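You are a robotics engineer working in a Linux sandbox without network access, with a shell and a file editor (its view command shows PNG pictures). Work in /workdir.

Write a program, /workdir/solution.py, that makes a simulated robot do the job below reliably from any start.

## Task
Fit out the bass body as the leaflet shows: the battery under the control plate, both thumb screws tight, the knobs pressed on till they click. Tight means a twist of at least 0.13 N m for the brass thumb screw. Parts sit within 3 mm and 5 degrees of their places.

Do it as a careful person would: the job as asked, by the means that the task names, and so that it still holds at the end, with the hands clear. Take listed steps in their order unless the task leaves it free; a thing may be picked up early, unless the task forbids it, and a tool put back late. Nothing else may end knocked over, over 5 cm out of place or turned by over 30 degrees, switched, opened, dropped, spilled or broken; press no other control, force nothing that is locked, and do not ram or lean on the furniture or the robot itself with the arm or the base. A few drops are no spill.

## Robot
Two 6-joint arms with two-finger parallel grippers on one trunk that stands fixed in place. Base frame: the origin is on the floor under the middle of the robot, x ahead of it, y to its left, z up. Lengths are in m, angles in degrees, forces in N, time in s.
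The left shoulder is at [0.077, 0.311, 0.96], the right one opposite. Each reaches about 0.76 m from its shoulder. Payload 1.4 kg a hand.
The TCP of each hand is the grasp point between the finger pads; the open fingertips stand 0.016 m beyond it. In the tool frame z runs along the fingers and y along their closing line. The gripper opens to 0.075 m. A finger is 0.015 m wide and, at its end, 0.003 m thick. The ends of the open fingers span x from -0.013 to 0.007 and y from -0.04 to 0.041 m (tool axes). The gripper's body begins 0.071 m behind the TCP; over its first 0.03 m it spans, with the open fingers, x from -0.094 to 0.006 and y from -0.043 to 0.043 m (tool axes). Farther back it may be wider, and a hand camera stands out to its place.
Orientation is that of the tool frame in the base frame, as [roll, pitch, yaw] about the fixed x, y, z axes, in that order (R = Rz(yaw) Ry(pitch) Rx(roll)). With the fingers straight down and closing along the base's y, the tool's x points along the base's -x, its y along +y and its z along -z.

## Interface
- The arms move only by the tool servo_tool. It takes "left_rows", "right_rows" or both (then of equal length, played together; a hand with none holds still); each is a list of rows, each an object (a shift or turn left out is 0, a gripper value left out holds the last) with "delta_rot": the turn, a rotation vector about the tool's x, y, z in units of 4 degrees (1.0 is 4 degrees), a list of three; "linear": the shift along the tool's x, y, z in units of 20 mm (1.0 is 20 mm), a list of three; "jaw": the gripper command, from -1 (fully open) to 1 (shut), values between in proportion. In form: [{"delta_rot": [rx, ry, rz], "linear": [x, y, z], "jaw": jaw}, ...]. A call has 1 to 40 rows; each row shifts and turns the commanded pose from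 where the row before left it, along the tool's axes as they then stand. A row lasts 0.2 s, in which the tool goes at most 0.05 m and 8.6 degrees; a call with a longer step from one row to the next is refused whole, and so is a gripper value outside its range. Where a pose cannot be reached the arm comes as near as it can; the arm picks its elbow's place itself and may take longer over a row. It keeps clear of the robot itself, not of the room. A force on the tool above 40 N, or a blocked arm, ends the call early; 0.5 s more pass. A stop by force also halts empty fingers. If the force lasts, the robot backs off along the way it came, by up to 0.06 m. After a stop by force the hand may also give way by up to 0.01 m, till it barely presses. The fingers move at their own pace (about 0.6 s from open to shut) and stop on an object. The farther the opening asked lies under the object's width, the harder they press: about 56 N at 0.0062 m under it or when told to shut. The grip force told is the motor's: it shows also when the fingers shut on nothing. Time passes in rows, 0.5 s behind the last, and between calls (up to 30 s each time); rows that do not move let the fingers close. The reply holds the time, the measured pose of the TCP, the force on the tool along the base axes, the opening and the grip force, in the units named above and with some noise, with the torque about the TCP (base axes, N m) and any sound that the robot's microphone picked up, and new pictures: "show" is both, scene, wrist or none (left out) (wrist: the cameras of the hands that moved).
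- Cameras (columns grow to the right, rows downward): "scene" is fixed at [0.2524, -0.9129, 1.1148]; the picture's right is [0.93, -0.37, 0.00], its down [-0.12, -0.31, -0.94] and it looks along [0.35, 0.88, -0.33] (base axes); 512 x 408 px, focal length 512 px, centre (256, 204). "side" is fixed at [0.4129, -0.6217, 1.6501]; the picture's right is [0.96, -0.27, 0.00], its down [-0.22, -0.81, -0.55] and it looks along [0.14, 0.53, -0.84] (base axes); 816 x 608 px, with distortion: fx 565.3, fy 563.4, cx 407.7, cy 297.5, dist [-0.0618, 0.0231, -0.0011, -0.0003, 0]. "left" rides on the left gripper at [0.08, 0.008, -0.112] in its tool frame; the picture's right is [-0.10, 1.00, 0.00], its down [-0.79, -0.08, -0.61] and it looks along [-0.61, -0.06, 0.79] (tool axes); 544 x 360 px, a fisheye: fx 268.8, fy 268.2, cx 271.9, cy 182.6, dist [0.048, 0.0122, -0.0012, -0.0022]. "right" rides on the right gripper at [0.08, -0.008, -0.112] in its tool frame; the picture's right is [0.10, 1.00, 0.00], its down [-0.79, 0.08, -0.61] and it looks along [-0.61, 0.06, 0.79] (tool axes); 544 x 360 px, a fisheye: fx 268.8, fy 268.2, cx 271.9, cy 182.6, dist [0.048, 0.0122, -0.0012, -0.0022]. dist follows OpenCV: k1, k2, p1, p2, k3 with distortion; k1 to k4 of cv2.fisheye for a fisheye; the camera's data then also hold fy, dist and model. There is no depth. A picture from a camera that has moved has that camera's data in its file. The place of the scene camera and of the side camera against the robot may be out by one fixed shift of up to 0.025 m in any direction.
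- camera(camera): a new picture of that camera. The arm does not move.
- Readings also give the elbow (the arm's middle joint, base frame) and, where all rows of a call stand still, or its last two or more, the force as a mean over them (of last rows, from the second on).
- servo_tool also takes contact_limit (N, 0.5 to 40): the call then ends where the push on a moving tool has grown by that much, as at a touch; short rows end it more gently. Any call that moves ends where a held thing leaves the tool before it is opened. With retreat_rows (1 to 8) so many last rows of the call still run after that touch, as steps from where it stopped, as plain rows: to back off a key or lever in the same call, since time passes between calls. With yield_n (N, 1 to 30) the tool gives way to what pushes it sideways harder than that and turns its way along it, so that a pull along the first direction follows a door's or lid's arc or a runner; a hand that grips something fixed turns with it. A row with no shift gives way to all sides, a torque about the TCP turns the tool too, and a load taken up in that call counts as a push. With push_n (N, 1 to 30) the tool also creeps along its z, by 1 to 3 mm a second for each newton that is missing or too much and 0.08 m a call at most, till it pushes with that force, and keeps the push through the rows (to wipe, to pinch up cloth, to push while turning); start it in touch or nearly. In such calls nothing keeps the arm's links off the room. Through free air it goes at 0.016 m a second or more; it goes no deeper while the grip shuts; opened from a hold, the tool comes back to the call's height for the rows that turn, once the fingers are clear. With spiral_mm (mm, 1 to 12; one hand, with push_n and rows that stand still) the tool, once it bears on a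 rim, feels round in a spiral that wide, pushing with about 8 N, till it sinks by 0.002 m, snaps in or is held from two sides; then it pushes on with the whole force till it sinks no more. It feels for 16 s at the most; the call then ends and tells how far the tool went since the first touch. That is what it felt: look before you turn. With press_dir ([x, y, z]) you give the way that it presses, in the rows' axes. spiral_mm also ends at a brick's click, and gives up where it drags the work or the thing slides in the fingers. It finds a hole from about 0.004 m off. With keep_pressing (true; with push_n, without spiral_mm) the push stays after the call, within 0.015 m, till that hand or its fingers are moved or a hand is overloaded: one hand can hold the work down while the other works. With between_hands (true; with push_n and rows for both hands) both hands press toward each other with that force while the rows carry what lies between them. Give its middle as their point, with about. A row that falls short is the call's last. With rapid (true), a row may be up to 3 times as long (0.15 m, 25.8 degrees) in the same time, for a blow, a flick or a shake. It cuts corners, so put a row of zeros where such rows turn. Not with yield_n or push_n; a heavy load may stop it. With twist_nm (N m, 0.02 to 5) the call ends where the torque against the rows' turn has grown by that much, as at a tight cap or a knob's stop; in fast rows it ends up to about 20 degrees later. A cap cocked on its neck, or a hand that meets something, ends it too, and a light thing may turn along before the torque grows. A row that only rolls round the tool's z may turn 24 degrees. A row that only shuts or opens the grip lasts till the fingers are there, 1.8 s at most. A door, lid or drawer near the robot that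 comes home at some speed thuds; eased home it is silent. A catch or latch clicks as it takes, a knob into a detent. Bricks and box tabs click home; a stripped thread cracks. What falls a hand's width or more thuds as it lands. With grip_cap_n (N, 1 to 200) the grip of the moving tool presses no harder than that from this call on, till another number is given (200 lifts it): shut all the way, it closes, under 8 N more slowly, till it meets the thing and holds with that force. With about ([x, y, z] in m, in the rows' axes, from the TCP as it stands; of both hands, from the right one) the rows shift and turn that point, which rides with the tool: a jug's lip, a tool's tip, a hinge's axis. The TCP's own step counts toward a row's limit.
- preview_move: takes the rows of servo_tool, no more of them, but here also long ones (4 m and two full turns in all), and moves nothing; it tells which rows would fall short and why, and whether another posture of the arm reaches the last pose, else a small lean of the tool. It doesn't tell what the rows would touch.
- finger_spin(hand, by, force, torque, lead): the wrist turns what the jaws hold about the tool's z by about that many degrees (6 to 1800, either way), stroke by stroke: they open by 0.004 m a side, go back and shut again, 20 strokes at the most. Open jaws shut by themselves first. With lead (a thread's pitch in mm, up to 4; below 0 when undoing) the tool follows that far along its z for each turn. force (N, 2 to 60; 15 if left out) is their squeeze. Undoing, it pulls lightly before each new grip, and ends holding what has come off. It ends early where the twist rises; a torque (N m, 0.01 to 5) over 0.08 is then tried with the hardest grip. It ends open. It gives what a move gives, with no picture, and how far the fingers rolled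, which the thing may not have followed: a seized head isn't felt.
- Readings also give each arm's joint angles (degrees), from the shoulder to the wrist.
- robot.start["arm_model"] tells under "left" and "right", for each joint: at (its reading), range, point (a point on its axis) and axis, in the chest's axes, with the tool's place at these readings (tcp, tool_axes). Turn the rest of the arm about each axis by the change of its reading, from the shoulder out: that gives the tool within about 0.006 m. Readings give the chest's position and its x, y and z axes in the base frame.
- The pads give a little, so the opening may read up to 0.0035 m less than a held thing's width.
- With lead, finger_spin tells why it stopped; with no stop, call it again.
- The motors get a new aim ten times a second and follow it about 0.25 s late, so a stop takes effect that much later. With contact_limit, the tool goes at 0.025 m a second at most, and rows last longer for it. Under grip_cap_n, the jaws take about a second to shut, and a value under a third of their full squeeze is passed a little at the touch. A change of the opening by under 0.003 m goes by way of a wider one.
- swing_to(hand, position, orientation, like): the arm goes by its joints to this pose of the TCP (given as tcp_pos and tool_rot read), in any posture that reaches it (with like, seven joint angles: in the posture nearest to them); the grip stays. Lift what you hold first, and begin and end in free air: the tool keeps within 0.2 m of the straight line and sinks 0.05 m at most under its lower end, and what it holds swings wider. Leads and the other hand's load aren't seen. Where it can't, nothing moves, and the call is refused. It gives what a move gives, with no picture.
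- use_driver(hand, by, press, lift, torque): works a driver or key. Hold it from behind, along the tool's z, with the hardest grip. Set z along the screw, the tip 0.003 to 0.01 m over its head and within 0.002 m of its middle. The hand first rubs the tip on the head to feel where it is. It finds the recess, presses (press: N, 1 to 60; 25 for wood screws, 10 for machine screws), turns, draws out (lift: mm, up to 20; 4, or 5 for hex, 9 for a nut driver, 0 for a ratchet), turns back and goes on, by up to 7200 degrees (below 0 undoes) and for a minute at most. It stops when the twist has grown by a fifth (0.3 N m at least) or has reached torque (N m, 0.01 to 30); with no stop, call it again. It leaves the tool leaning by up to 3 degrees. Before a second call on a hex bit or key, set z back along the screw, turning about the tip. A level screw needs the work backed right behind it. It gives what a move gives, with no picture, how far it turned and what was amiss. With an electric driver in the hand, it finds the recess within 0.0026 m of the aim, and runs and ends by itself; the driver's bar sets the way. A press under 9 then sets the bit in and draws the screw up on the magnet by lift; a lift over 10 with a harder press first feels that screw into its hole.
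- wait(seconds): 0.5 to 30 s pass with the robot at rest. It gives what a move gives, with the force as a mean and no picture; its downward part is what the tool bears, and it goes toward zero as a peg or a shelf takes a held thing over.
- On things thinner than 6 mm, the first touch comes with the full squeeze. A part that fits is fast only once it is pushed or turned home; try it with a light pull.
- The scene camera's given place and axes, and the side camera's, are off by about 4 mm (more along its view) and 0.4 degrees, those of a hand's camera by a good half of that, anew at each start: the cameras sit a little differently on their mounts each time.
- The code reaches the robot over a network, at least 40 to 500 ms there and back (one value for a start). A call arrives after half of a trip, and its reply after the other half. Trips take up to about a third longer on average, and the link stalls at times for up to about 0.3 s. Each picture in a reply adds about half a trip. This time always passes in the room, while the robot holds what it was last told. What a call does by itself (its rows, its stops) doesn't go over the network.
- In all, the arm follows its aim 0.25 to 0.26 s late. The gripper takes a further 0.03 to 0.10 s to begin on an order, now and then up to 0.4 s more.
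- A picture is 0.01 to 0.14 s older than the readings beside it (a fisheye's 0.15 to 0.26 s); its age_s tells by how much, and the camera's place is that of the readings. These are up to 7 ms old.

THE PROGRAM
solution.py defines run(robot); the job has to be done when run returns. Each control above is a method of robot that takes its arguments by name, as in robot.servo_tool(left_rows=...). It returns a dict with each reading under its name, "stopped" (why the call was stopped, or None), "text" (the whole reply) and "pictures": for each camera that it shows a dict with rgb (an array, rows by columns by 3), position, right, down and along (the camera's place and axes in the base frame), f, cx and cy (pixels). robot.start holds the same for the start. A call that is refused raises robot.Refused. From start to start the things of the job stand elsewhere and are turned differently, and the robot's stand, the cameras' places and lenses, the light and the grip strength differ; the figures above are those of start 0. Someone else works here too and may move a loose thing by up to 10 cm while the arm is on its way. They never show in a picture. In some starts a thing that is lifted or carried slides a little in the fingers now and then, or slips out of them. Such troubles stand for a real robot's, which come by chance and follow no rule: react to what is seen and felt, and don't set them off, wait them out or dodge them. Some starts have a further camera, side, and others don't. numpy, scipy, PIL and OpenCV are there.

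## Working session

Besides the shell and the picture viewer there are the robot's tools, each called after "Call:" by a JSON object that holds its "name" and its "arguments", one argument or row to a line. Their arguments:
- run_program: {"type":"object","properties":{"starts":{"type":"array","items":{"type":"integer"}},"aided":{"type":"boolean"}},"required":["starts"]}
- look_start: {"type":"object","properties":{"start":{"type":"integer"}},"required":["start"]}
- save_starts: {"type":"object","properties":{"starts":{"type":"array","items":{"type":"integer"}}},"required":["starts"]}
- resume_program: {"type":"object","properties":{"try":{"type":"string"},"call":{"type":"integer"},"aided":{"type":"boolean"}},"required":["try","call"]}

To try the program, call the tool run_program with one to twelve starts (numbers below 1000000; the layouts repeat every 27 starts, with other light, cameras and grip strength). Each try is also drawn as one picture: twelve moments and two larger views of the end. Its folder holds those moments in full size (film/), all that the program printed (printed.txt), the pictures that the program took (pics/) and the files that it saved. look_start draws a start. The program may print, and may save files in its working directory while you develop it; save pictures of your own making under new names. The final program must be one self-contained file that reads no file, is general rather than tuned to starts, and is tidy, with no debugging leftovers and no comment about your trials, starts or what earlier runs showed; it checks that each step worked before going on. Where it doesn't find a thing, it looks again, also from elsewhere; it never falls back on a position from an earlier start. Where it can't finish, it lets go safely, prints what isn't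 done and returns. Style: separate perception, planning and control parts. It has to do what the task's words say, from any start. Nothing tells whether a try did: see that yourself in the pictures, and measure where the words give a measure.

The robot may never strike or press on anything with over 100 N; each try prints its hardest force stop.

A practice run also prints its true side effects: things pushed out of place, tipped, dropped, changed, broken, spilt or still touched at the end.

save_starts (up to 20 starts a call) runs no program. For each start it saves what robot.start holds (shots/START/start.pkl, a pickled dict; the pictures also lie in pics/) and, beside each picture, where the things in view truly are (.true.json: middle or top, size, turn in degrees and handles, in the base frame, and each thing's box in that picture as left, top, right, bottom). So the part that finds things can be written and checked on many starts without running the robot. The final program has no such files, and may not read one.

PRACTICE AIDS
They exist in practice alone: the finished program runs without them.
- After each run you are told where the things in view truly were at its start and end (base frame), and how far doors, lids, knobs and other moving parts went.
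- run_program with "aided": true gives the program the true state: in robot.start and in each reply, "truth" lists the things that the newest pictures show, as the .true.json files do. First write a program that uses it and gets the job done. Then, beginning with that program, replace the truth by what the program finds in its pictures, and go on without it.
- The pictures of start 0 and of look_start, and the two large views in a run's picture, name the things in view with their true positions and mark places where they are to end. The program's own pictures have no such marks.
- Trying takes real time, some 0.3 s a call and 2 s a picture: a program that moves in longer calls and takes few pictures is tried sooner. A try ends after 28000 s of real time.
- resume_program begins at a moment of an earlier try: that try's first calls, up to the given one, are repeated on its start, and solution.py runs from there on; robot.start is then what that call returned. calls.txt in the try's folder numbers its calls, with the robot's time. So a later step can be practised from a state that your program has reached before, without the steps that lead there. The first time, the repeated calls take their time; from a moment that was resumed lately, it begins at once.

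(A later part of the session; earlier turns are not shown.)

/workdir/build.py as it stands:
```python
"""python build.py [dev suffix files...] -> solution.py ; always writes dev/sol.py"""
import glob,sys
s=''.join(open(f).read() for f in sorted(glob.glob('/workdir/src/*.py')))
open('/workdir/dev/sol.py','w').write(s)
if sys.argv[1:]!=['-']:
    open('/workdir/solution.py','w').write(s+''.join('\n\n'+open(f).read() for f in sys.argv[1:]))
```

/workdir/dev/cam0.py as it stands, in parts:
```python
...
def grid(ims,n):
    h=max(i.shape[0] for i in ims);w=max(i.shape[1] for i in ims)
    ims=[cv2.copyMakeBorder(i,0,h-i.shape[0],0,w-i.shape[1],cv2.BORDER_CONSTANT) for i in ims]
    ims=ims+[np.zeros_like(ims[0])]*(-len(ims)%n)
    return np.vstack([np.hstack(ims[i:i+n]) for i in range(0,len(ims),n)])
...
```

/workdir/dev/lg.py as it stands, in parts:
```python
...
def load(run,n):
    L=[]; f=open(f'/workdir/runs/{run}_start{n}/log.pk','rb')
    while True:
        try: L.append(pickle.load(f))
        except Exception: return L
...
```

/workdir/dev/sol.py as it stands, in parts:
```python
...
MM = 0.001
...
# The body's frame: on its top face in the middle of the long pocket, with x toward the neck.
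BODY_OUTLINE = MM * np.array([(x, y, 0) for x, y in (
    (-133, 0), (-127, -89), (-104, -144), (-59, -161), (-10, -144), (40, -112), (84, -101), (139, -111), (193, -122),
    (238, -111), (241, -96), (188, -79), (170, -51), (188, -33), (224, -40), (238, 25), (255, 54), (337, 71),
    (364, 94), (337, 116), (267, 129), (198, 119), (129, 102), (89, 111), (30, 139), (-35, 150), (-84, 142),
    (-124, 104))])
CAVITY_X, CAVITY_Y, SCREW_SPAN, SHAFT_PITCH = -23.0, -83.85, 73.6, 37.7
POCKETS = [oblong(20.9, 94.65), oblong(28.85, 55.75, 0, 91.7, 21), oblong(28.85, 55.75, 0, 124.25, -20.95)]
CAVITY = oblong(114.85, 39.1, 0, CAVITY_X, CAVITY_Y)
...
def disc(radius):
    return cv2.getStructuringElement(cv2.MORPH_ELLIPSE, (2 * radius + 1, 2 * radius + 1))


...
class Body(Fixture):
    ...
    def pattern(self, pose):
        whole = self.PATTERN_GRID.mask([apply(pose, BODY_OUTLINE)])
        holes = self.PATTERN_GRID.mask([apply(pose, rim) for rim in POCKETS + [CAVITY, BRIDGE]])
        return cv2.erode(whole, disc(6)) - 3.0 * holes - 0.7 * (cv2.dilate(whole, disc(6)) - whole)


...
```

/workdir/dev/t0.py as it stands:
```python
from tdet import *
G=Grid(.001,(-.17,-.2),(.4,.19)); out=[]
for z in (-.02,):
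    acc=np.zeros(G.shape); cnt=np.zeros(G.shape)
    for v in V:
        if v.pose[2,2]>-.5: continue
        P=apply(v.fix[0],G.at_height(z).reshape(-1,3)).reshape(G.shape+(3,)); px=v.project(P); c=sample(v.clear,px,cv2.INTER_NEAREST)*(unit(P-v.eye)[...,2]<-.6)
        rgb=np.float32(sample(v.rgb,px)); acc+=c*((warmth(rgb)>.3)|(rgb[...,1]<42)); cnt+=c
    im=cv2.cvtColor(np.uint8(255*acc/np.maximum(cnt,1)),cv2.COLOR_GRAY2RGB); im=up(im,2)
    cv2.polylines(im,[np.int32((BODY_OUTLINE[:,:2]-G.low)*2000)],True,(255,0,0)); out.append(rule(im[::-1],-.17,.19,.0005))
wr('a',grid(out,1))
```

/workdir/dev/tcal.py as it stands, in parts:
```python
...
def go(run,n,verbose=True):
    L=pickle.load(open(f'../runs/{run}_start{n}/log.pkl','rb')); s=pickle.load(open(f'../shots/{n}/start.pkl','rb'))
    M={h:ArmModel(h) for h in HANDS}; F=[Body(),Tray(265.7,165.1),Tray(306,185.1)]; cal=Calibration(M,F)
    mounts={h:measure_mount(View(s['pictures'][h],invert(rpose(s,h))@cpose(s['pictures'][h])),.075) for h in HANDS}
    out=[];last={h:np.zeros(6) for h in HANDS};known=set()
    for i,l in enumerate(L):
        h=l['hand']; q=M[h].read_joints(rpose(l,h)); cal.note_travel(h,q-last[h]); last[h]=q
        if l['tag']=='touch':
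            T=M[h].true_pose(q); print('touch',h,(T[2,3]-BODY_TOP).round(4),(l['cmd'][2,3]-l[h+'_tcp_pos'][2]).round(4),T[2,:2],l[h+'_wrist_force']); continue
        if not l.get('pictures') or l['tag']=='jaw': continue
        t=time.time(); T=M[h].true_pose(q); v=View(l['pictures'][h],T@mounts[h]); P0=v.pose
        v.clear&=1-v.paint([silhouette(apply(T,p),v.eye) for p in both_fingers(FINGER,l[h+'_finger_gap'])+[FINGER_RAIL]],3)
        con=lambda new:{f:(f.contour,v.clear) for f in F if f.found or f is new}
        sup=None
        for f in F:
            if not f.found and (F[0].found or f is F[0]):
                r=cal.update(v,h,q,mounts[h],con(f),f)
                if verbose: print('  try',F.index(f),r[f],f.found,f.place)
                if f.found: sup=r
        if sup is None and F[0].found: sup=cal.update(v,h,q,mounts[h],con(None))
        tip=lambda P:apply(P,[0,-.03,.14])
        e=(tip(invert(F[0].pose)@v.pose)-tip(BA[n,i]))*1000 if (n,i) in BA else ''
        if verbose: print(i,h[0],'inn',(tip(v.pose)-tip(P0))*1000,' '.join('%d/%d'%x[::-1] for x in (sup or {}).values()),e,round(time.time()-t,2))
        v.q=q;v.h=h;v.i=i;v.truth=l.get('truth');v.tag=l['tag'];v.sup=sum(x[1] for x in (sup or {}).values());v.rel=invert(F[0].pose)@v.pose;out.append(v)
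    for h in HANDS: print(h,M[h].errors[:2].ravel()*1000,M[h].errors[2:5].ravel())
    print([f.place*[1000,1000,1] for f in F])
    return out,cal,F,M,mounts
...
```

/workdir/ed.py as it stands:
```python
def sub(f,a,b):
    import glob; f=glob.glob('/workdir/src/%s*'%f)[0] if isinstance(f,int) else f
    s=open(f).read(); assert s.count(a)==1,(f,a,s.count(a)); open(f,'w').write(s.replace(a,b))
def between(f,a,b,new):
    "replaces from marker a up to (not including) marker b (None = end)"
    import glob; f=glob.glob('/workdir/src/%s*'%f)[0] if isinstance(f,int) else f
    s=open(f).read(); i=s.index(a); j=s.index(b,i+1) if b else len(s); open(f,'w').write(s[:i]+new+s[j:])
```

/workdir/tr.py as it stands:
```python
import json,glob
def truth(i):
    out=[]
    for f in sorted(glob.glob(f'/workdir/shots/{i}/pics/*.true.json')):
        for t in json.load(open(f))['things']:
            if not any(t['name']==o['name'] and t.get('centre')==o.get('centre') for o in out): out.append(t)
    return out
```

View /workdir/start0/pics/000_side.png

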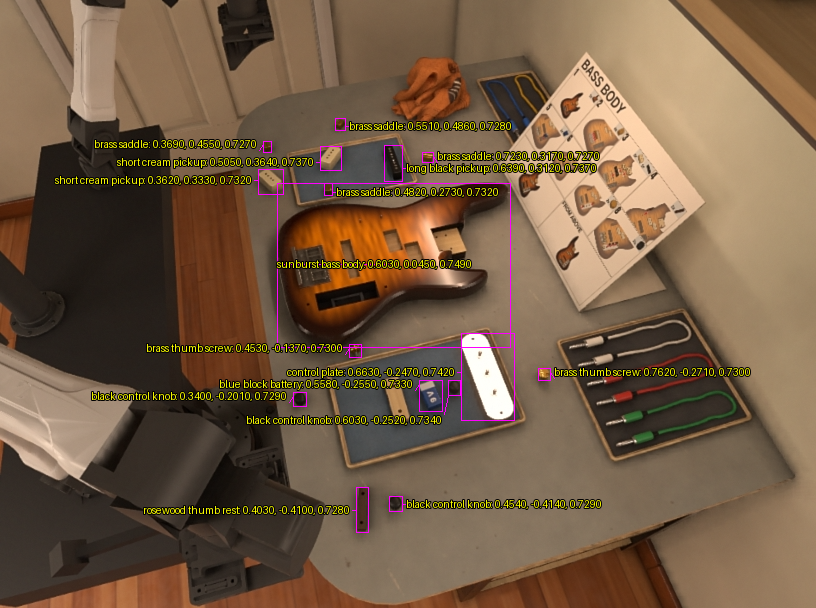

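```bash
cd /workdir/dev && cat tdet.py tdet2.py mkviews.py; sed -n 1,40p fing.py; sed -i 's/^from tdet import \*/from tdet import *; from cam0 import rule/' t0.py; grep -n "def rule" -A12 cam0.py; cd ..; python build.py -; cd dev; python t0.py; ls ../runs | head -80
```

```text
from crops import *; import time
cv2.setNumThreads(1)
NAME={'saddle':SADDLE,'cream':CREAM_PICKUP,'long':LONG_PICKUP,'rest':THUMB_REST,'battery':BATTERY,'plate':PLATE,'screw':SCREW,'knob':KNOB}
W=World(pickle.load(open('../shots/5/start.pkl','rb')))
def prep(v):
    v.rgb=np.float32(v.rgb)
    for f,P in zip(W.calibration.fixtures,v.fix): f.place[:]=*P[:2,3],yaw_of(P); f.found=True
    W.read_colours(v.h,v)
def drop(v): v.rgb=np.uint8(v.rgb); del v.colours,v.ground
COL=dict(brass=(255,200,0),cream=(0,255,0),rosewood=(255,0,0),blue=(0,80,255),black=(255,255,255))
def classim(v):
    im=v.rgb*.3*(.4+.6*v.ground[...,None])
    for k in ('black','brass','cream','rosewood','blue'):
        a=v.colours[k][...,None]/255*(.25+.75*v.ground[...,None]); im=im*(1-a)+a*COL[k]
    return np.uint8(im)
if __name__=='__main__':
    ims=[]
    for v in V[int(sys.argv[1])::47][:6]: prep(v); ims+=[np.uint8(v.rgb)[:250],classim(v)[:250]]
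    wr('a',up(grid(ims,4),.8))
from tdet import *; import collections
R=[];t0=time.time();nv=0
for vi,v in enumerate(V):
    if vi%int(sys.argv[1]) or not v.truth or v.pose[2,2]>-.45: continue
    prep(v); H=W.heights(); nv+=1
    lev=lambda px:.725 if W.MAP.look_up(H,v.on_level(px,.733))>.721 else .72
    kinds=KINDS[:3] if v.h=='left' else KINDS[3:]
    px=np.stack(np.meshgrid(np.arange(544),np.arange(360)),-1); G=v.on_level(px,.73); reg=np.uint8((norm(G-v.eye)<.4)&((G[...,1]>v.fix[0][1,3])==(v.h=='left')))
    found=find_parts(kinds,[v],lev,reg); used=set()
    for t in v.truth:
        k=[NAME[k] for k in NAME if k in t['name']]
        if not k or k[0] not in kinds: continue
        k=k[0]; c=np.array(t['centre']); T=level_pose(*c,t['yaw']); vis=edge_support(v,part_lines(k,T,v.eye)[0])[0]
        m=[p for p in found if norm(p.pose[:3,3]-c)<.016]; used|=set(m)
        if vis<.9 or norm(c-v.eye)>.38: continue
        if not m: R.append(('miss',k.name,appraise(k,fit_part(k,T,[v],leeway(1.5,.5,.5,2)),[v]),vi,k,T)); continue
        p=m[0]; tilt=tilt_of(p.pose); ok=p.kind is k and abs(tilt-t['tilt'])<25 and (not k.period or abs(wrap(yaw_of(p.pose)-t['yaw'],k.period))<12)
        R.append(('ok' if ok else 'wrong',k.name,p.score,vi,p.kind,p.pose))
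    R+=[('false',p.kind.name,p.score,vi,p.kind,p.pose) for p in found if p not in used]
    drop(v)
print(nv,(time.time()-t0)/nv)
for k in KINDS: print(k.name,{w:(len(s),*np.percentile(s,[5,50,95]).round(2).tolist()) for w in('ok','wrong','miss','false') for s in [[r[2] for r in R if r[:2]==(w,k.name)]] if s})
ims=[]; bad=sorted([r for r in R if r[0]!='ok'],key=lambda r:r[:2])
for w,n,s,vi,k,T in bad[::1+len(bad)//61]:
    v=V[vi]; c=T[:3,3]; im,Mx=crop(v,v.project(c),1.5*k.radius/norm(c-v.eye)*269,130)
    for u in v.project(np.vstack(part_lines(k,T,v.eye))[:,:3])@Mx[:,:2].T+Mx[:,2]: cv2.circle(im,tuple(np.int32(u*16)),10,(0,255,0),-1,cv2.LINE_AA,4)
    ims.append(cv2.putText(im,'%s %s %.2f %d'%(w[0],n.split()[-1][:3],s,vi),(1,11),0,.4,(0,255,255)))
wr('a',grid(ims,12))
from tcal import *; import io,contextlib
sys.path.insert(0,'..'); from tr import truth
ALL=[]
for run,n in(('005',3),('007',0),('007',9),('007',14),('007',20)):
    with contextlib.redirect_stdout(io.StringIO()): out,cal,F,M,mounts=go(run,n,False)
    b=[t for t in truth(n) if 'body' in t['name']][0]
    TB=level_pose(*b['centre'],{0:0,9:-2.5,20:-1.9,14:-0.05,3:-.6}[n])@shift(-.119,.005,.014)
    print(n,[f.found for f in F],len(out),sum(v.sup>60 for v in out),twist_between(TB,F[0].pose)*1000)
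    for v in out:
        v.pose=TB@v.rel; v.n=n; v.rgb=np.uint8(v.rgb); v.fix=[TB@invert(F[0].pose)@f.pose for f in F]
        if v.sup>40: ALL.append(v)
pickle.dump(ALL,open('views.pkl','wb'))
from sol import *; from cam0 import wr,up,grid; import pickle,glob
np.set_printoptions(suppress=True,precision=2,linewidth=200)
def rpose(r,h): return make_pose(Rotation.from_euler('xyz',r[h+'_tool_rot'],degrees=True).as_matrix(),r[h+'_tcp_pos'])
def cpose(p): return make_pose(Rotation.from_matrix(np.c_[p['right'],p['down'],p['along']]).as_matrix(),p['position'])
if __name__=='__main__':
  V=[]
  for f in sorted(glob.glob('../shots/*/start.pkl')):
    s=pickle.load(open(f,'rb'))
    for h in HANDS:
        p=s['pictures'][h]; v=View(p,invert(rpose(s,h))@cpose(p)); v.T0=v.pose; v.h=h; v.n=f.split('/')[2]; V.append(v)
  ZO=np.array([13,-10,-18,-48,-60.]); XB=np.array([-10,-22,-36,-50.])
  g=np.r_[2.5,6.5,9,21.5,23,6,-5,-20,-35,14.3,6.]
  def cont(g):
    C=[]
    for s in(1,-1):
        for line,n in ((np.c_[g[10]+0*ZO,37.5+g[:5],ZO],5),(np.c_[XB,37.5+0*XB,g[5:9]],5),(np.array([[g[10],38.2,g[9]],[g[10],39.2,g[9]]]),3)):
            line=line*[1,s,1]*MM; d=np.diff(line,axis=0)
            for t in (np.arange(n)+.5)/n: C.append(np.c_[line[:-1]+d*t,unit(d),0*d[:,0]])
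    return np.vstack(C)
  SD=np.array([.002]*3+[.003]*3)
  for it in range(10):
    C=cont(g); dC=np.array([(cont(g+e)-C)[:,:3] for e in np.eye(len(g))]); H=np.eye(len(g))*.1;b=0
    for v in V:
        def obs(w,reach):
            v.pose=nudge(v.T0,w*SD); v.seen,s,v.r=v.edges(C,reach,v.clear); return s,-twist_rates(C[v.seen,:3],v.r,v.eye)*SD
        v.w,_,v.on=align(obs,6); s,A=obs(v.w,3); o,wt=edge_peaks(s); k=wt.argmax(1); i=np.arange(len(k)); o=o[i,k]; wt=8*wt[i,k]/(1+o**2)**2
        B=dot(dC[:,v.seen],v.r).T; Hi=np.linalg.inv(A.T@(A*wt[:,None])+np.eye(6)); AB=A.T@(B*wt[:,None])
        H=H+B.T@(B*wt[:,None])-AB.T@Hi@AB; b=b+B.T@(wt*o)-AB.T@Hi@(A.T@(wt*o)-v.w)
    g=g+np.linalg.solve(H,b); print(g,np.mean([v.on.mean() for v in V]))
  for h in HANDS:
    W=np.array([twist_between(np.eye(4),v.T0@invert(v.pose)) for v in V if v.h==h])*1000; print(h,W.mean(0),W.std(0),np.abs(W).max(0))
  print(np.sort([v.on.mean() for v in V]))
  ims=[]
  for v in V[:2]:
    im=up(np.uint8(255*(v.rgb/255)**.6),3)
    for u in v.project(C[:,:3]): cv2.circle(im,tuple(np.int32((u*3+1)*16)),12,(0,255,0),-1,cv2.LINE_AA,4)
    ims.append(im[380:900,240:1400])
  wr('a',grid(ims,1))
42:def rule(im,x0,y1,res,step=0.02):
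43-    im=im.copy();h,w=im.shape[:2]
44-    for x in np.arange(np.ceil(x0/step-1e-9)*step,x0+w*res,step):
45-        u=int(round((x-x0)/res)); cv2.putText(im,str(int(round(x*1000))),(u-10,12),0,0.4,(0,255,255),1)
46-        for y in np.arange(np.floor(y1/step+1e-9)*step,y1-h*res,-step):
47-            v=int(round((y1-y)/res)); cv2.circle(im,(u,v),1,(0,255,255),-1); cv2.putText(im,str(int(round(y*1000))),(0,v+4),0,0.4,(0,255,255),1)
48-    return im
49-def zoom(im,x0,x1,y0,y1,k,step=20,g=0.6):
50-    o=up((255*(im[y0:y1,x0:x1]/255.)**g).astype(np.uint8),k)
51-    for x in range(-(-x0//step)*step,x1,step):
52-        cv2.putText(o,str(x),(int((x-x0+.5)*k)-10,10),0,0.4,(0,255,255),1)
53-        for y in range(-(-y0//step)*step,y1,step):
54-            cv2.circle(o,(int((x-x0+.5)*k),int((y-y0+.5)*k)),1,(0,255,255),-1); cv2.putText(o,str(y),(0,int((y-y0+.5)*k)+4),0,0.4,(0,255,255),1)
002_start1
004_start3
005_start3
006_start3
007_start0
007_start14
007_start20
007_start9
008_start14
008_start20
008_start9
009_start14
009_start20
010_start14
010_start20
011_start10
011_start12
011_start2
011_start25
012_start11
012_start17
012_start21
012_start25
```

View /workdir/v/a.png

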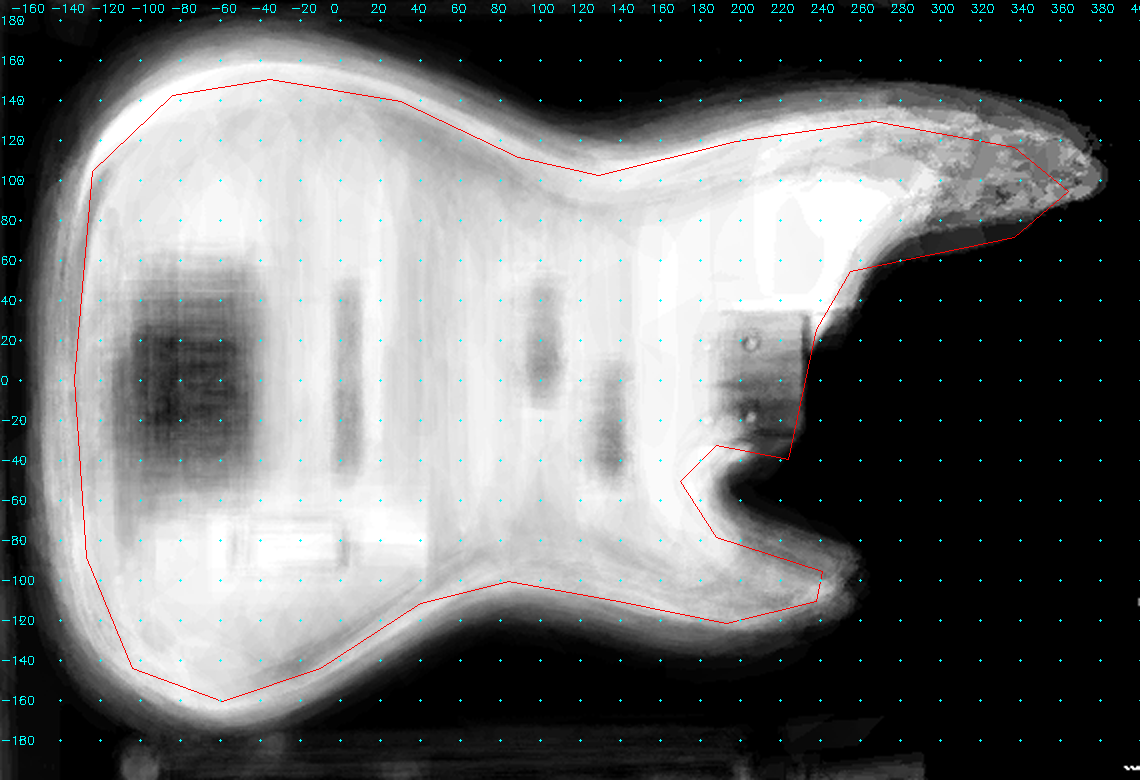

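```bash
cd /workdir && python - <<'E'
from tr import truth
import json
for t in truth(0)[:40]: print(json.dumps(t)[:260])
E
ls runs/012_start21; cat runs/012_start21/calls.txt | head -5; du -sh runs; df -h . | tail -1; nproc; free -m
```

```text
{"name": "sunburst bass body", "centre": [0.603, 0.045, 0.749], "size": [0.512, 0.327, 0.057], "yaw": 0.0, "tilt": 0, "foot_top_z": [0.72, 0.777], "box": [-16, 115, 127, 285]}
{"name": "long black pickup", "centre": [0.639, 0.312, 0.737], "size": [0.02, 0.094, 0.024], "yaw": -1.0, "tilt": 0, "foot_top_z": [0.725, 0.749], "box": [205, 242, 217, 259]}
{"name": "short cream pickup", "centre": [0.505, 0.364, 0.737], "size": [0.028, 0.055, 0.024], "yaw": 141.0, "tilt": 0, "foot_top_z": [0.725, 0.749], "box": [205, 185, 217, 210]}
{"name": "short cream pickup", "centre": [0.362, 0.333, 0.732], "size": [0.028, 0.055, 0.024], "yaw": -152.0, "tilt": 0, "foot_top_z": [0.72, 0.744], "box": [132, 88, 176, 130]}
{"name": "brass saddle", "centre": [0.369, 0.455, 0.727], "size": [0.022, 0.015, 0.015], "yaw": 95.0, "tilt": 0, "foot_top_z": [0.72, 0.735], "box": [231, 92, 250, 110]}
{"name": "brass saddle", "centre": [0.551, 0.486, 0.728], "size": [0.022, 0.015, 0.015], "yaw": -134.0, "tilt": 0, "foot_top_z": [0.72, 0.735], "box": [271, 200, 285, 216]}
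{"name": "brass saddle", "centre": [0.482, 0.273, 0.732], "size": [0.022, 0.015, 0.015], "yaw": 81.0, "tilt": 0, "foot_top_z": [0.725, 0.74], "box": [135, 178, 151, 191]}
{"name": "brass saddle", "centre": [0.723, 0.317, 0.727], "size": [0.022, 0.015, 0.015], "yaw": 153.0, "tilt": 0, "foot_top_z": [0.72, 0.735], "box": [205, 267, 211, 278]}
{"name": "rosewood thumb rest", "centre": [0.403, -0.41, 0.728], "size": [0.064, 0.014, 0.016], "yaw": 74.0, "tilt": 0, "foot_top_z": [0.72, 0.736], "box": [-55, 171, -45, 181]}
{"name": "blue block battery", "centre": [0.558, -0.255, 0.733], "size": [0.048, 0.026, 0.017], "yaw": 96.0, "tilt": 0, "foot_top_z": [0.725, 0.742], "box": [-11, 213, 6, 228]}
{"name": "control plate", "centre": [0.663, -0.247, 0.742], "size": [0.166, 0.05, 0.029], "yaw": -90.0, "tilt": 0, "foot_top_z": [0.728, 0.757], "box": [1, 239, 40, 260]}
{"name": "brass thumb screw", "centre": [0.453, -0.137, 0.73], "size": [0.02, 0.02, 0.02], "yaw": -180.0, "tilt": 90, "foot_top_z": [0.718, 0.742]}
{"name": "brass thumb screw", "centre": [0.762, -0.271, 0.73], "size": [0.02, 0.02, 0.02], "yaw": -43.0, "tilt": 0, "foot_top_z": [0.72, 0.74], "box": [31, 266, 39, 274]}
{"name": "black control knob", "centre": [0.34, -0.201, 0.729], "size": [0.02, 0.02, 0.019], "yaw": 42.0, "tilt": 0, "foot_top_z": [0.72, 0.739], "box": [-42, 139, -31, 152]}
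{"name": "black control knob", "centre": [0.603, -0.252, 0.734], "size": [0.02, 0.02, 0.019], "yaw": -154.0, "tilt": 0, "foot_top_z": [0.725, 0.744], "box": [3, 228, 13, 238]}
{"name": "black control knob", "centre": [0.454, -0.414, 0.729], "size": [0.02, 0.02, 0.019], "yaw": -4.0, "tilt": 0, "foot_top_z": [0.72, 0.739], "box": [-49, 186, -41, 195]}
calls.txt
film
film.png
log.pk
pics
printed.txt
solution.py
trace.txt
1 0.9 s swing_to
2 1.9 s swing_to
3 6.3 s servo_tool
4 10.5 s servo_tool
5 16.4 s servo_tool
606M	runs
/dev/vda        252G  2.4G   79G   3% /
2
               total        used        free      shared  buff/cache   available
Mem:            3984         338        3317          13         550        3646
Swap:              0           0           0
```

```bash
cd /workdir && for s in 2 10 12 25; do echo "-- $s"; W=110 N=3300 ./tt 011 $s '==| push|press|snap'; done
```

```text
-- 2
16 == thumb rest 0
42 push 4.0 [1. -0. 4.5 -0. -0.1 -0.2] [-9.0, -9.6, 0.0]
43 push 0 [0.7 0.5 1.7 -0. -0.1 -0.1] [0.6, 0.2, 0.6]
44 push -5 [0.6 0.6 -0.9 -0. -0.1 -0.1] [0.0, 0.0, 2.3]
45 push -12 [0.6 0.6 -1.3 0.1 -0.2 -0.1] [0.2, 1.6, 3.5]
46 look pushed 50/51 0/0
50 == battery 0
77 push 16.5 [2.1 1.9 18. 0.7 -0.6 0. ] [-1.4, 0.2, 2.8]
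78 push 0 [2. 2.1 4.3 0.6 -0.5 0.1] [0.1, -0.7, 2.5]
79 push -5 [2. 1.7 3.7 0.6 -0.5 0.1] [-1.9, -0.3, 6.7]
80 push -12 [1.7 2. 3.2 0.5 -0.5 0.1] [-1.1, -3.1, 11.0]
81 look pushed 102/112 0/0
85 == control plate 0
110 push 5.5 [0.1 0.2 8.2 0.1 -0.3 0.2] [-1.0, -1.2, 0.1]
111 push 0 [0.3 0.5 3. 0.1 -0.3 0.2] [-1.9, -1.2, -1.3]
112 push -5 [0.9 0. 0.9 0.1 -0.3 0.1] [-1.0, -1.2, -0.1]
113 push -12 [0.7 0.7 -0.3 0.1 -0.3 0.1] [-0.8, -0.4, 4.2]
114 look pushed 67/67 79/106
118 == thumb screw 0
147 push 5.5 [0.1 -0.2 7.6 0.1 0. 0. ] [0.3, -0.1, 0.3]
148 push 0 [0.2 0.1 5.3 0.1 0. 0. ] [0.0, -0.8, 2.4]
149 push -5 [0.1 0.3 4.8 0.1 0. 0. ] [-1.4, -1.3, 5.0]
150 push -12 [0.5 -0.5 4.3 0. -0. -0.1] [-2.5, -2.1, 8.4]
151 look pushed 52/57 9/21
157 == thumb screw 1
184 push 5.5 [-0.1 1.3 12.2 0.1 -0.2 0.2] [-1.5, -0.4, 4.5]
185 push 0 [-1.3 -0. 9.8 -0.4 0.2 0.2] [-1.3, -2.1, 7.3]
186 push -5 [-1. -0.2 9.4 -0.4 0.2 0.1] [-1.6, -1.2, 9.8]
187 push -12 [-0.7 -0.2 8.9 -0.5 0.1 0.1] [-1.4, 0.4, 13.8]
191 push 5.5 [-0.4 0.4 8.6 0.3 0.1 -0.3] [1.3, 2.8, 2.7]
192 push 0 [-0.7 0.8 7.9 0.4 0.1 -0.2] [-1.3, -0.7, 6.9]
193 push -5 [-0.7 0.9 7.7 0.4 0.1 -0.2] [-0.6, -0.9, 8.2]
194 push -12 [-0.5 0.7 7.2 0.2 0.1 -0.3] [-2.5, -1.4, 12.7]
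200 push 5.5 [-0.3 0.6 13.2 0.2 0. 0.2] [-0.2, -0.4, 5.6]
201 push 0 [0.1 0.8 12.4 0.2 0. 0.2] [-0.7, -0.5, 8.7]
202 push -5 [0.1 0.6 11.9 0.2 -0.1 0.2] [-0.4, 0.4, 13.4]
203 push -12 [0.4 0.2 11.5 -0. -0. 0.1] [-2.0, -0.1, 15.9]
207 push 5.5 [0.7 0.1 12.9 -0. -0.1 0.1] [-0.8, -1.3, 6.6]
208 push 0 [0.5 0.5 12.3 0.1 -0.1 0.2] [-0.6, -1.0, 9.9]
209 push -5 [0.3 0.6 12. -0.1 -0.1 0.2] [-1.1, -1.3, 12.2]
210 push -12 [0.8 0.1 11.7 -0.3 -0.1 0.1] [-0.4, 0.1, 16.5]
212 look pushed 83/85 25/29
218 == knob 0
239 push 6.5 [0.2 0.8 8.1 -0.3 0.3 0. ] [-2.5, -3.1, 2.6]
240 push 0 [0.8 -0.1 2.1 -0.3 0.3 -0.1] [-0.6, -0.7, 1.6]
241 ! servo_tool {'heard': 'snap', }
241 push -5 [0. 0.7 -1.6 -0.3 0.3 0. ] [-3.4, -3.7, 3.4]
242 push -12 [0.1 0.7 -2. -0.2 0.3 0. ] [-1.3, -1.1, 5.7]
243 push -25 [0.3 0.6 -3. -0.2 0.4 0. ] [-0.6, -0.5, 13.3]
244 push -40 [0.1 0.5 -4.4 -0.1 0.4 0. ] [-3.3, -2.9, 18.8]
245 push -55 [-0. 0.9 -5.7 0. 0.7 0.1] [-3.9, -3.9, 27.3]
246 look pushed 30/78 24/101
250 == knob 1
275 push 6.5 [0.2 0.6 9.2 0.2 -0.3 0.2] [4.4, 2.1, -0.5]
276 push 0 [0.4 0.8 1.8 0.1 -0.4 0.1] [0.8, -0.7, -0.5]
277 push -5 [0.2 0.8 -2.2 0. -0.2 0.1] [0.8, -0.7, 3.4]
278 ! servo_tool {'heard': 'snap', }
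278 push -12 [0.9 1.2 -3.6 0.2 -0.4 0.1] [2.2, 0.1, 7.5]
279 push -25 [1.5 1.2 -5.1 0.4 -0.1 -0.3] [-1.7, -3.3, 10.7]
280 push -40 [1.4 1.1 -6.1 0.8 0.5 -0.8] [-1.3, -4.1, 17.8]
281 push -55 [1.5 1.5 -7.9 1.1 1.5 -1.2] [0.9, -4.4, 23.7]
282 look pushed 29/79 14/97
286 == knob 2
310 push 6.5 [3.2 2.8 11.7 0.6 -0.7 0.1] [-0.7, 0.1, 2.6]
311 push 0 [3.6 3.2 11.2 0.7 -0.8 0.1] [2.5, 1.0, 6.2]
312 push -5 [3.1 3.5 10.6 0.8 -0.6 0.1] [-0.1, -0.5, 9.3]
313 push -12 [2.6 3.6 9.9 1.1 -0.4 0.1] [0.5, -1.0, 12.1]
320 push 6.5 [-0.1 -- 10
16 == thumb rest 0
43 push 4.0 [-0.2 1.3 11.3 0.6 -0.1 0.2] [2.0, 3.3, 5.6]
44 push 0 [-0.2 1.2 11. 0.6 -0.1 0.2] [0.4, 2.0, 6.6]
45 push -5 [-0.1 1.3 10.6 0.6 -0.1 0.2] [1.2, 2.9, 6.9]
46 push -12 [0.2 1.4 10.2 0.7 -0.3 0.5] [1.7, 3.8, 9.8]
53 push 4.0 [-1.4 -0.8 6.2 -0.1 0.1 0.2] [-6.7, -5.7, 4.7]
54 push 0 [-1.4 -0.6 2.9 -0.1 0.2 0.2] [-1.3, -0.5, 4.1]
55 push -5 [-1.3 -0.6 2.4 -0.1 0.2 0.1] [-0.2, 3.0, 8.0]
56 push -12 [-1.3 -0.3 2.3 -0. 0.2 0.2] [-1.9, 0.4, 8.0]
57 look pushed 85/130 50/96
61 == battery 0
88 push 16.5 [2.3 1.1 21.3 0.7 -0.8 -0.3] [0.1, 0.2, 0.7]
89 push 0 [2.3 0.4 5. 0.8 -0.8 -0.3] [-0.9, -0.9, 0.7]
90 push -5 [2.1 0.7 -0.2 0.8 -0.8 -0.3] [0.1, 0.3, 0.3]
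91 push -12 [1.7 0.8 -4.3 0.8 -0.8 -0.3] [-2.0, -2.2, 5.1]
92 look pushed 83/100 2/12
96 == control plate 0
119 push 5.5 [0. -0.7 8.9 0.1 -0.2 0.1] [2.4, 2.3, 0.1]
120 push 0 [-0.7 -1.6 0.7 -0.2 0.2 0.2] [0.2, 0.0, -1.0]
121 push -5 [-0.8 -1.4 -0.2 -0.2 0.2 0.2] [-0.3, -0.1, 2.2]
122 push -12 [-0.9 -1.2 -0.7 -0.2 0.1 0.2] [1.8, 0.9, 4.7]
123 look pushed 53/66 20/82
127 == thumb screw 0
145 push 5.5 [0.2 0.4 9.9 -0. -0.1 -0. ] [-0.4, -0.5, 2.0]
146 push 0 [0.3 0.5 9.4 -0. -0.1 -0. ] [-0.1, 0.4, 4.3]
147 push -5 [0.3 0.6 9. -0. -0.1 -0. ] [0.0, -0.5, 6.6]
148 push -12 [0.5 0.3 8.5 -0. -0.1 -0. ] [-1.9, -0.7, 8.9]
155 push 5.5 [-0.4 -0.3 10.4 0.1 0.1 0. ] [6.1, 3.3, 1.2]
156 push 0 [-0.6 -0.3 9.7 0.1 0.1 0. ] [2.7, 0.7, 3.5]
157 push -5 [-0.5 -0.1 9.2 0.1 0.1 0. ] [3.9, 1.7, 6.2]
158 push -12 [-0.4 -0.1 8.9 0.1 0.1 0. ] [4.6, 0.9, 8.3]
165 push 5.5 [0.7 0.9 12.1 0.1 -0.1 0.1] [0.9, -0.4, 4.0]
166 push 0 [0.9 0.8 12. 0.2 -0.1 0.1] [2.1, 1.6, 6.5]
167 push -5 [1. 0.8 11.6 0.2 -0.1 0.1] [3.4, 1.1, 7.5]
168 push -12 [1.2 0.4 10.8 0.2 -0.1 0.1] [2.9, 0.9, 9.9]
171 push 5.5 [0.9 0.1 12.2 0.2 -0.1 0.1] [1.7, 0.7, 3.4]
172 push 0 [0.9 0.4 11.8 0.2 -0.1 0.1] [4.1, 1.7, 6.3]
173 push -5 [0.8 0.6 11.1 0.2 -0.1 0.1] [4.1, 2.0, 7.3]
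174 push -12 [0.9 0.7 10.6 0.2 -0.1 0.1] [4.8, 2.8, 10.5]
176 look pushed 80/96 17/59
182 == knob 0
202 push 6.5 [0.7 -0.3 14.3 0. -0.1 0. ] [0.7, 1.0, 4.8]
203 push 0 [0.6 0. 13.9 0. -0.1 0.1] [0.5, 0.8, 7.7]
204 push -5 [0.6 0.3 13.4 0.1 -0.2 0.2] [2.9, 0.5, 9.4]
205 push -12 [0.6 0.4 12.8 0.2 -0.2 0.2] [-1.1, -0.3, 12.5]
209 push 6.5 [0. 0.8 14.3 0. -0.2 0.2] [0.9, 0.8, 5.4]
210 push 0 [-0.1 1.1 13.5 0. -0.2 0.2] [-0.2, -2.7, 9.0]
211 push -5 [0.3 0.6 13.3 0. -0.3 0.2] [1.6, 0.1, 9.3]
212 push -12 [0.6 0.9 12.8 0.1 -0.3 0.2] [3.8, 0.2, 12.7]
219 push 6.5 [-0.2 -0.2 14.3 0. -0.1 -0.1] [1.3, 1.7, 6.0]
220 push 0 [-0. -0.3 13.6 0. -0.1 -0.1] [0.3, -0.6, 7.7]
221 push -5 [-0. -0.2 13.2 0.1 -0.1 -0.2] [0.4, 0.2, 9.9]
222 push -12 [-0.1 0.1 12.7 0.2 -0.3 -0.1] [0.7, 0.1, 12.4]
229 push 6.5 [0. 0.9 13.8 0. -0.1 0. ] [0.6, -0.2, 6.2]
230 push 0 [0.5 -0.2 13.7 0. -0.1 -0.1] [-1.3, 0.3, 6.5]
231 push -5 [0.2 0.3 13.4 0. -0.1 0. ] [0.6, 0.1, 8.8]
232 push -12 [0.4 1. 12.7 0. -0.1 0. ] [1.1, -0.3, 12.2]
234 push -25 [0.8 -0.4 11.5 0. 0. 0. ] [1.3, 0.8, 20.1]
235 push -40 [0.6 0.6 10.2 0.2 0. 0.1] [0.9, 0.5, 25.1]
236 push -55 [0.8 1.4 9.2 0.4 0. 0.2] [-3.3, -2.6, 27.4]
237 look pushed 32/78 25/79
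241 == knob 1
266 push 6.5 [-0.5 1. 11.8 0.2 -0.2 0.1] [-0.2, 0.0, 0.1]
267 push 0 [-0.1 -0.1 5.4 -0.1 -0.2 0. ] [-0.6, -0.3, 1.5]
268 push -5 [-0.2 0.1 0.5 -0. -0.3 0.1] -- 12
16 == saddle 0
38 push 2.25 [0.3 -0.2 2. 0.4 0.2 0.1] [-3.8, 4.9, 1.2]
39 push 0 [1.4 0.1 -0. 0.1 0.2 0.4] [5.0, -4.4, -0.6]
40 push -5 [0.9 -0.7 -1. 0.2 0.1 0.2] [0.9, -1.3, 3.6]
41 push -12 [0.7 -0.9 -1.5 0.2 0. 0.2] [0.3, -0.3, 6.2]
42 look pushed 148/150 0/0
46 == saddle 1
71 push 2.25 [1.4 -0. 2.3 -0.1 -0.1 -0. ] [-2.2, 1.1, 0.8]
72 push 0 [1.1 -0.4 2.4 -0.1 -0.1 -0.1] [-1.2, 0.9, 1.1]
73 push -5 [0.2 -0.5 -0.5 0. -0. -0.1] [-0.4, 0.8, 1.4]
74 push -12 [0.9 -0. -1.7 0.1 -0. -0. ] [-2.1, 1.4, 4.9]
75 look pushed 152/155 0/0
79 == saddle 2
103 push 2.25 [0.8 -1.2 6.6 -0.1 -0.1 0. ] [-1.1, 1.9, 0.1]
104 push 0 [1.4 -1.9 5.4 -0.3 -0.2 0. ] [-0.5, 1.0, 0.5]
105 push -5 [1.5 -2.7 3.8 -0.3 -0.3 0. ] [-0.6, 2.5, 2.7]
106 push -12 [1.6 -3.3 3.2 -0.4 -0.4 -0.1] [1.1, -0.6, 5.5]
110 push 2.25 [0.1 0.5 2.9 -0.2 -0.1 0.1] [-1.8, 0.1, 2.0]
111 push 0 [-0.2 0.2 2.8 -0.3 -0.2 0. ] [0.1, 1.1, 2.1]
112 push -5 [0.4 0.8 0. -0.1 -0.4 -0. ] [0.9, -1.1, 3.0]
113 push -12 [0.4 0.1 -0.8 -0.1 -0.5 -0. ] [-0.3, 0.6, 5.0]
114 look pushed 139/144 0/0
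118 == cream pickup 0
145 push 6.0 [0.9 -0.9 9.7 -0.2 -0.3 -0.1] [-1.6, 1.4, -0.5]
146 push 0 [0.8 -1.4 9.2 -0.3 -0.3 -0.1] [4.0, -0.2, 3.6]
147 push -5 [0.4 -1.2 8.9 -0.3 -0.4 -0.1] [3.4, 0.3, 4.6]
148 push -12 [-0.2 -0.9 -1.3 -0.5 -0.2 0. ] [-3.5, 2.3, 2.7]
149 look pushed 83/87 17/26
153 == cream pickup 1
177 push 6.0 [0.8 -0. 9.4 0.1 0.1 0.2] [7.3, -3.2, 1.4]
178 push 0 [-0.1 0.9 0.1 0.1 0.1 0.2] [-3.3, 0.8, -0.5]
179 push -5 [0.5 1.1 -0.7 -0. -0. 0.3] [-3.0, 1.7, 0.6]
180 push -12 [0.4 -0.6 -0.8 -0. -0.1 0.1] [9.5, -4.7, 2.0]
181 look pushed 49/50 50/58
185 == long pickup 0
212 push 6.0 [0.6 0.4 9.8 0. 0.1 -0. ] [-0.2, 0.3, -0.3]
213 push 0 [-0.4 -0.2 1.4 -0.1 -0. -0.1] [-1.8, 2.5, -0.3]
214 push -5 [-0.2 -0.1 1. -0.1 -0. -0. ] [-2.1, 1.6, 1.0]
215 push -12 [0.2 0.1 0.6 0. -0.1 -0. ] [0.6, 0.4, 6.4]
216 look pushed 13/13 0/0
-- 25
16 == saddle 0
43 push 2.25 [1.1 -0. 4.4 -0.2 -0.2 0.2] [3.6, -3.2, 1.0]
44 push 0 [-0.4 0.4 2.5 -0.1 -0.1 0.1] [0.3, 0.1, 0.8]
45 push -5 [-0.3 0.4 -1.8 -0.2 -0.2 0.1] [2.7, -2.0, 2.0]
46 push -12 [-1.1 -0.2 -2.6 -0.1 -0.2 -0. ] [0.0, 1.2, 4.9]
47 look pushed 154/155 0/0
51 == saddle 1
79 push 2.25 [-0.2 -0.9 4.2 -0.2 0.1 -0.2] [-2.2, 2.2, 0.8]
80 push 0 [0.3 -0.4 3.1 -0.4 -0.1 -0.2] [0.8, -1.4, -0.7]
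81 push -5 [0.9 -0.4 -0.8 -0.4 -0.1 -0.1] [-2.6, 2.5, 3.1]
82 push -12 [0.5 -0.8 -0.8 -0.4 -0.2 -0.2] [0.6, -1.4, 4.1]
83 look pushed 157/160 0/0
87 == saddle 2
108 push 2.25 [-1.3 -0.4 4.1 0.2 -0. -0. ] [-0.3, 0.5, 0.3]
109 push 0 [-0.9 -0.3 3.6 0.2 -0. -0. ] [0.5, 0.4, 2.9]
110 push -5 [-0.9 -0.6 3.3 0.2 -0. -0. ] [-0.1, 0.6, 5.1]
111 push -12 [-1. -0.8 2.9 0.1 -0. 0.3] [-0.9, 0.4, 8.8]
116 push 2.25 [0.4 -0.7 3.5 -0. 0.2 0.1] [-5.1, 4.5, 1.8]
117 push 0 [0.1 -1.1 3.6 -0. 0.1 0.1] [-0.4, 0.5, 1.8]
118 push -5 [0.2 -1. 3.4 -0.1 0.1 0.2] [1.6, -0.7, 5.1]
119 push -12 [0. -1.2 2.8 -0.1 0.1 0.3] [-1.2, 0.2, 9.0]
126 push 2.25 [-0.9 0.7 4. 0.1 -0. 0.1] [0.4, 1.2, 0.0]
127 push 0 [-0. -0.2 4.1 -0.1 -0.2 0. ] [1.9, -1.3, 0.1]
128 push -5 [0.4 -0. 3.6 -0.1 -0.2 0. ] [0.4, -0.2, 3.0]
129 push -12 [-0.2 -0.2 2.9 -0.1 -0.2 0. ] [-1.3, 1.0, 7.8]
136 push 2.25 [0.5 0.5 3.6 -0. -0.1 0.1] [-3.0, 2.3, 1.1]
137 push 0 [0.4 0.4 3.4 -0. -0.1 0. ] [-0.4, 0.2, 2.2]
138 push -5 [0.7 0.6 3.1 -0. -0.1 0.1] [-1.1, 0.9, 4.8]
139 push -12 [0.3 0.2 2.7 -0. -0.1 0.1] [-1.0, 0.4, 9.0]
141 look pushed 152/158 0/0
145 == cream pickup 1
171 push 6.0 [1.3 0.6 10.4 -0.3 -0.1 0.1] [11.2, -4.5, 0.8]
172 push 0 [0.2 -0.8 1.2 -0.2 0.1 -0. ] [7.2, -2.4, 0.6]
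173 push -5 [0.6 -0.1 0.5 -0.2 -0. 0.1] [6.2, -2.9, 2.0]
174 push -12 [0.9 0.7 -0. -0.2 0.1 0.1] [-3.7, 1.6, 3.4]
175 look pushed 99/104 9/15
179 == long pickup 0
204 push 6.0 [1.7 -0.5 12.9 -0.3 -0.4 -0. ] [8.1, -7.7, 2.0]
205 push 0 [0.1 -2.3 11.5 -0.3 -0.3 -0.2] [1.0, -1.4, 4.6]
206 push -5 [0.4 -2.2 12. -0.4 -0.5 -0.2] [8.0, -6.1, 3.8]
207 push -12 [0.3 -2.1 10.7 -0.4 -0.5 -0.2] [-2.9, 3.2, 8.4]
214 push 6.0 [1.3 -0.1 11.7 0.2 0.2 0.1] [-4.8, 4.3, 0.7]
215 push 0 [1. 0.5 2.6 0.5 0.2 0.1] [0.5, -0.6, 0.7]
216 push -5 [1.1 0.8 1.5 0.5 0.2 0.1] [1.3, -1.1, 1.6]
217 push -12 [1.4 1.2 0.7 0.6 0.1 0.1] [2.1, -2.9, 5.5]
218 look pushed 43/44 0/0
```

```bash
cd /workdir && for s in 11 21; do echo "-- $s"; W=120 N=2500 ./tt 012 $s '==| push|above|grasp|stroke [0-3] '; done; python - <<'E'
from tr import truth
for i in range(27):
    for t in truth(i):
        if 'body' in t['name']: continue
        if ('plate' not in t['name'] and (t['tilt']>2 or t['foot_top_z'][0]>.7265)) or ('plate' in t['name'] and t['tilt']>0): print(i,t['name'].split()[-1],t['centre'],t['tilt'],t['foot_top_z'])
E
```

```text
-- 11
16 == control plate 0
27 grasp [0.1 0.6 0.6 0.1 0.1 -0. ] gap 5.5 4.7 56.8
38 above [0. -0.2 13.6 0. 0.1 -0.1] trim [0.4 1.7 1.3 0.8 -0.1 -0.1]
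39 push [0.3 -0. 1.5 0.1 -0. -0.1] ([-0.2, 0.0, 3.1], [-0.22, 0.04, 0.03])
40 look pushed 97/97 0/0
44 == thumb screw 0
55 grasp [-0.4 -0.6 -1.2 -0.1 0.2 -0.1] gap 19.400000000000002 18.4 57.3
67 above [-1.3 -0.9 20.6 0.1 0.2 0.1] trim [-0.3 0.3 0.6 0.1 -0.3 0. ]
68 push [1.4 1.6 4.2 0.4 -0.7 0.1] ([-4.0, -2.9, 2.5], [0.05, 0.0, 0.08])
82 above [-1. -0.1 21.8 -0.1 0.2 0.1] trim [-0.1 0.8 2.3 0.2 -0.3 -0.1]
83 push [0.7 0.4 1. 0.1 -0.4 0.1] ([-2.1, -1.4, 0.9], [-0.03, 0.0, 0.03])
84 look pushed 65/65 29/29
94 stroke 0 [0. -0.1 0.5] 18.9 210 ([-5.7, -2.7, 1.0], [-0.09, -0.09, 0.1]) (([1. , -1. , -0.5]), 153.0, 0, [0.759, 0.78
103 stroke 1 [-0.1 -0.6 0.1] 19.0 420 ([-0.2, 0.0, 2.7], [-0.11, 0.02, 0.08]) (([1. , -1. , -0.5]), -57.0, 0, [0.759, 0.
113 stroke 2 [-3.1 -1. 9.5] 0.0 629 ([8.3, 3.0, 4.2], [-0.14, 0.04, 0.11]) (([1. , -1. , -0.5]), -82.0, 0, [0.759, 0.779
122 stroke 3 [0.2 0.4 0.3] 18.7 839 ([4.9, 0.4, 2.1], [-0.07, -0.08, 0.08]) (([1. , -1. , -0.5]), 69.0, 0, [0.758, 0.779
224 == thumb screw 1
235 grasp [0.6 0.1 0.6 -0. -0.2 0. ] gap 19.400000000000002 18.3 51.1
246 above [0.1 -0.5 6.8 -0.2 0. -0.1] trim [-0.6 0. -1.6 -0.2 -0. 0.3]
247 push [0.1 -0.3 -0.5 -0.2 -0. 0.1] ([-0.2, -0.3, 4.1], [0.13, -0.03, -0.03])
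248 look pushed 20/20 116/123
258 stroke 0 [-0.5 0.9 0.6] 19.1 210 ([1.4, 0.1, 2.1], [0.01, -0.16, 0.06]) (([0.9, -2.5, -0.5]), 151.0, 0, [0.759, 0.78
267 stroke 1 [0.9 0.8 0.6] 18.9 420 ([5.8, 2.1, 1.9], [-0.13, 0.14, 0.13]) (([0.9, -2.5, -0.5]), -57.0, 0, [0.759, 0.779
276 stroke 2 [-0.3 -0.5 0.9] 19.0 629 ([-2.5, -1.3, 3.7], [-0.07, -0.08, 0.05]) (([0.9, -2.5, -0.5]), 95.0, 0, [0.758, 0
285 stroke 3 [0.2 1.3 -0.1] 18.9 838 ([2.4, 0.2, 2.6], [-0.01, -0.26, 0.15]) (([0.9, -2.5, -1.5]), -115.0, 0, [0.758, 0.
-- 21
16 == control plate 0
32 grasp [1.2 -0.7 0.3 -0.1 -0. -0.1] gap 0.3 0.3 25.1
38 above [-0.2 0.1 14. -0.2 0.2 -0.1] trim [-1.2 -0.8 -1.1 -0.1 0. 0.4]
39 push [0.5 0.9 -3.1 -0. -0. 0.1] ([-0.7, 0.0, 0.9], [-0.01, 0.03, -0.01])
40 look pushed 47/71 22/94
44 == thumb screw 0
55 grasp [1.5 0.1 0.4 -0. -0.3 0. ] gap 0.0 0.0 18.3
67 above [-2.1 -2.5 15.5 -0.6 0.5 -0.2] trim [-0.8 -1.6 -2.4 -0.5 0. -0.2]
68 push [-1.2 -0.3 -5.2 -0.2 -0.1 -0.2] ([-1.6, -0.5, 0.4], [0.0, 0.01, 0.03])
69 look pushed 48/61 24/65
79 stroke 0 [-0.3 0.6 0.7] 0.1 210 ([-2.1, -0.7, -0.5], [-0.03, -0.03, 0.01]) (([-198.3, -258. , -39.5]), 161.0, 0, [0.7
89 stroke 1 [1. 11.8 24.5] 0.1 382 ([-1.8, -1.9, 1.6], [0.03, 0.1, 0.05]) (([-198.3, -258. , -39.5]), 161.0, 0, [0.72, 0
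134 == thumb screw 1
145 grasp [-1.3 0.4 0.8 0. 0.2 0. ] gap 0.1 0.1 45.1
152 above [0. -0.2 6.8 -0. -0.2 0. ] trim [-1.4 -3.7 7.2 0.2 1.1 0.1]
153 push [0.2 -0.2 -5.3 0. -0.2 0. ] ([-1.7, 0.2, 0.3], [-0.02, 0.02, -0.02])
154 look pushed 95/119 13/32
173 stroke 0 [0.4 4.3 23. ] 0.2 0 ([1.0, -0.3, -0.1], [0.0, -0.04, -0.01]) (([-51.5, -251.5, -42.5]), -179.0, 53, [0.71,
0 screw [0.453, -0.137, 0.73] 90 [0.718, 0.742]
1 plate [0.641, -0.354, 0.735] 1 [0.72, 0.75]
1 screw [0.343, -0.48, 0.73] 180 [0.72, 0.74]
4 plate [0.515, -0.399, 0.741] 2 [0.724, 0.759]
6 screw [0.544, -0.114, 0.73] 180 [0.72, 0.74]
7 screw [0.398, -0.421, 0.735] 21 [0.72, 0.75]
8 screw [0.47, -0.189, 0.73] 90 [0.718, 0.742]
9 screw [0.302, -0.465, 0.73] 90 [0.718, 0.742]
10 plate [0.514, -0.247, 0.741] 2 [0.724, 0.759]
14 plate [0.53, -0.351, 0.741] 7 [0.724, 0.759]
15 screw [0.328, -0.28, 0.73] 90 [0.718, 0.742]
16 plate [0.568, -0.272, 0.742] 3 [0.724, 0.76]
16 screw [0.367, -0.168, 0.73] 180 [0.72, 0.74]
17 plate [0.558, -0.216, 0.742] 3 [0.723, 0.761]
18 plate [0.656, -0.376, 0.742] 3 [0.724, 0.761]
20 plate [0.578, -0.244, 0.735] 2 [0.72, 0.75]
```

```bash
cd /workdir
python - <<'E'
from ed import *
between(15,'BODY_OUTLINE =','CAVITY_X,','''BODY_OUTLINE = MM * np.array([(x, y, 0) for x, y in (
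    (-140, 0), (-138, -60), (-131, -105), (-115, -141), (-90, -163), (-59, -169), (-28, -161), (5, -142), (42, -119),
    (84, -107), (139, -116), (193, -128), (228, -124), (248, -112), (246, -95), (215, -83), (190, -70), (181, -52),
    (192, -38), (230, -40), (240, 18), (258, 52), (290, 72), (340, 80), (374, 92), (372, 108), (340, 124), (280, 136),
    (220, 131), (165, 116), (129, 110), (89, 119), (30, 146), (-10, 157), (-45, 158), (-88, 148), (-118, 126),
    (-135, 85))])
''')
sub(35,"cv2.erode(whole, disc(6)) - 3.0 * holes - 0.7 * (cv2.dilate(whole, disc(6)) - whole)","cv2.erode(whole, disc(8)) - 3.0 * holes - 0.7 * (cv2.dilate(whole, disc(4)) - cv2.erode(whole, disc(2)))")
E
cat > dev/t0.py <<'E'
from fing import *
ims=[]
for n in (4,7,8,18,21,2):
    s=pickle.load(open(f'../shots/{n}/start.pkl','rb')); p=s['pictures']
    im=p['side']['rgb'] if 'side' in p else p['scene']['rgb']
    ims.append(cv2.putText(cv2.resize(np.asarray(im),(640,480)),str(n),(5,20),0,.7,(0,255,255),2))
wr('a',grid(ims,3))
E
python build.py - && cd dev && python t0.py
```

```text
(no output)
```

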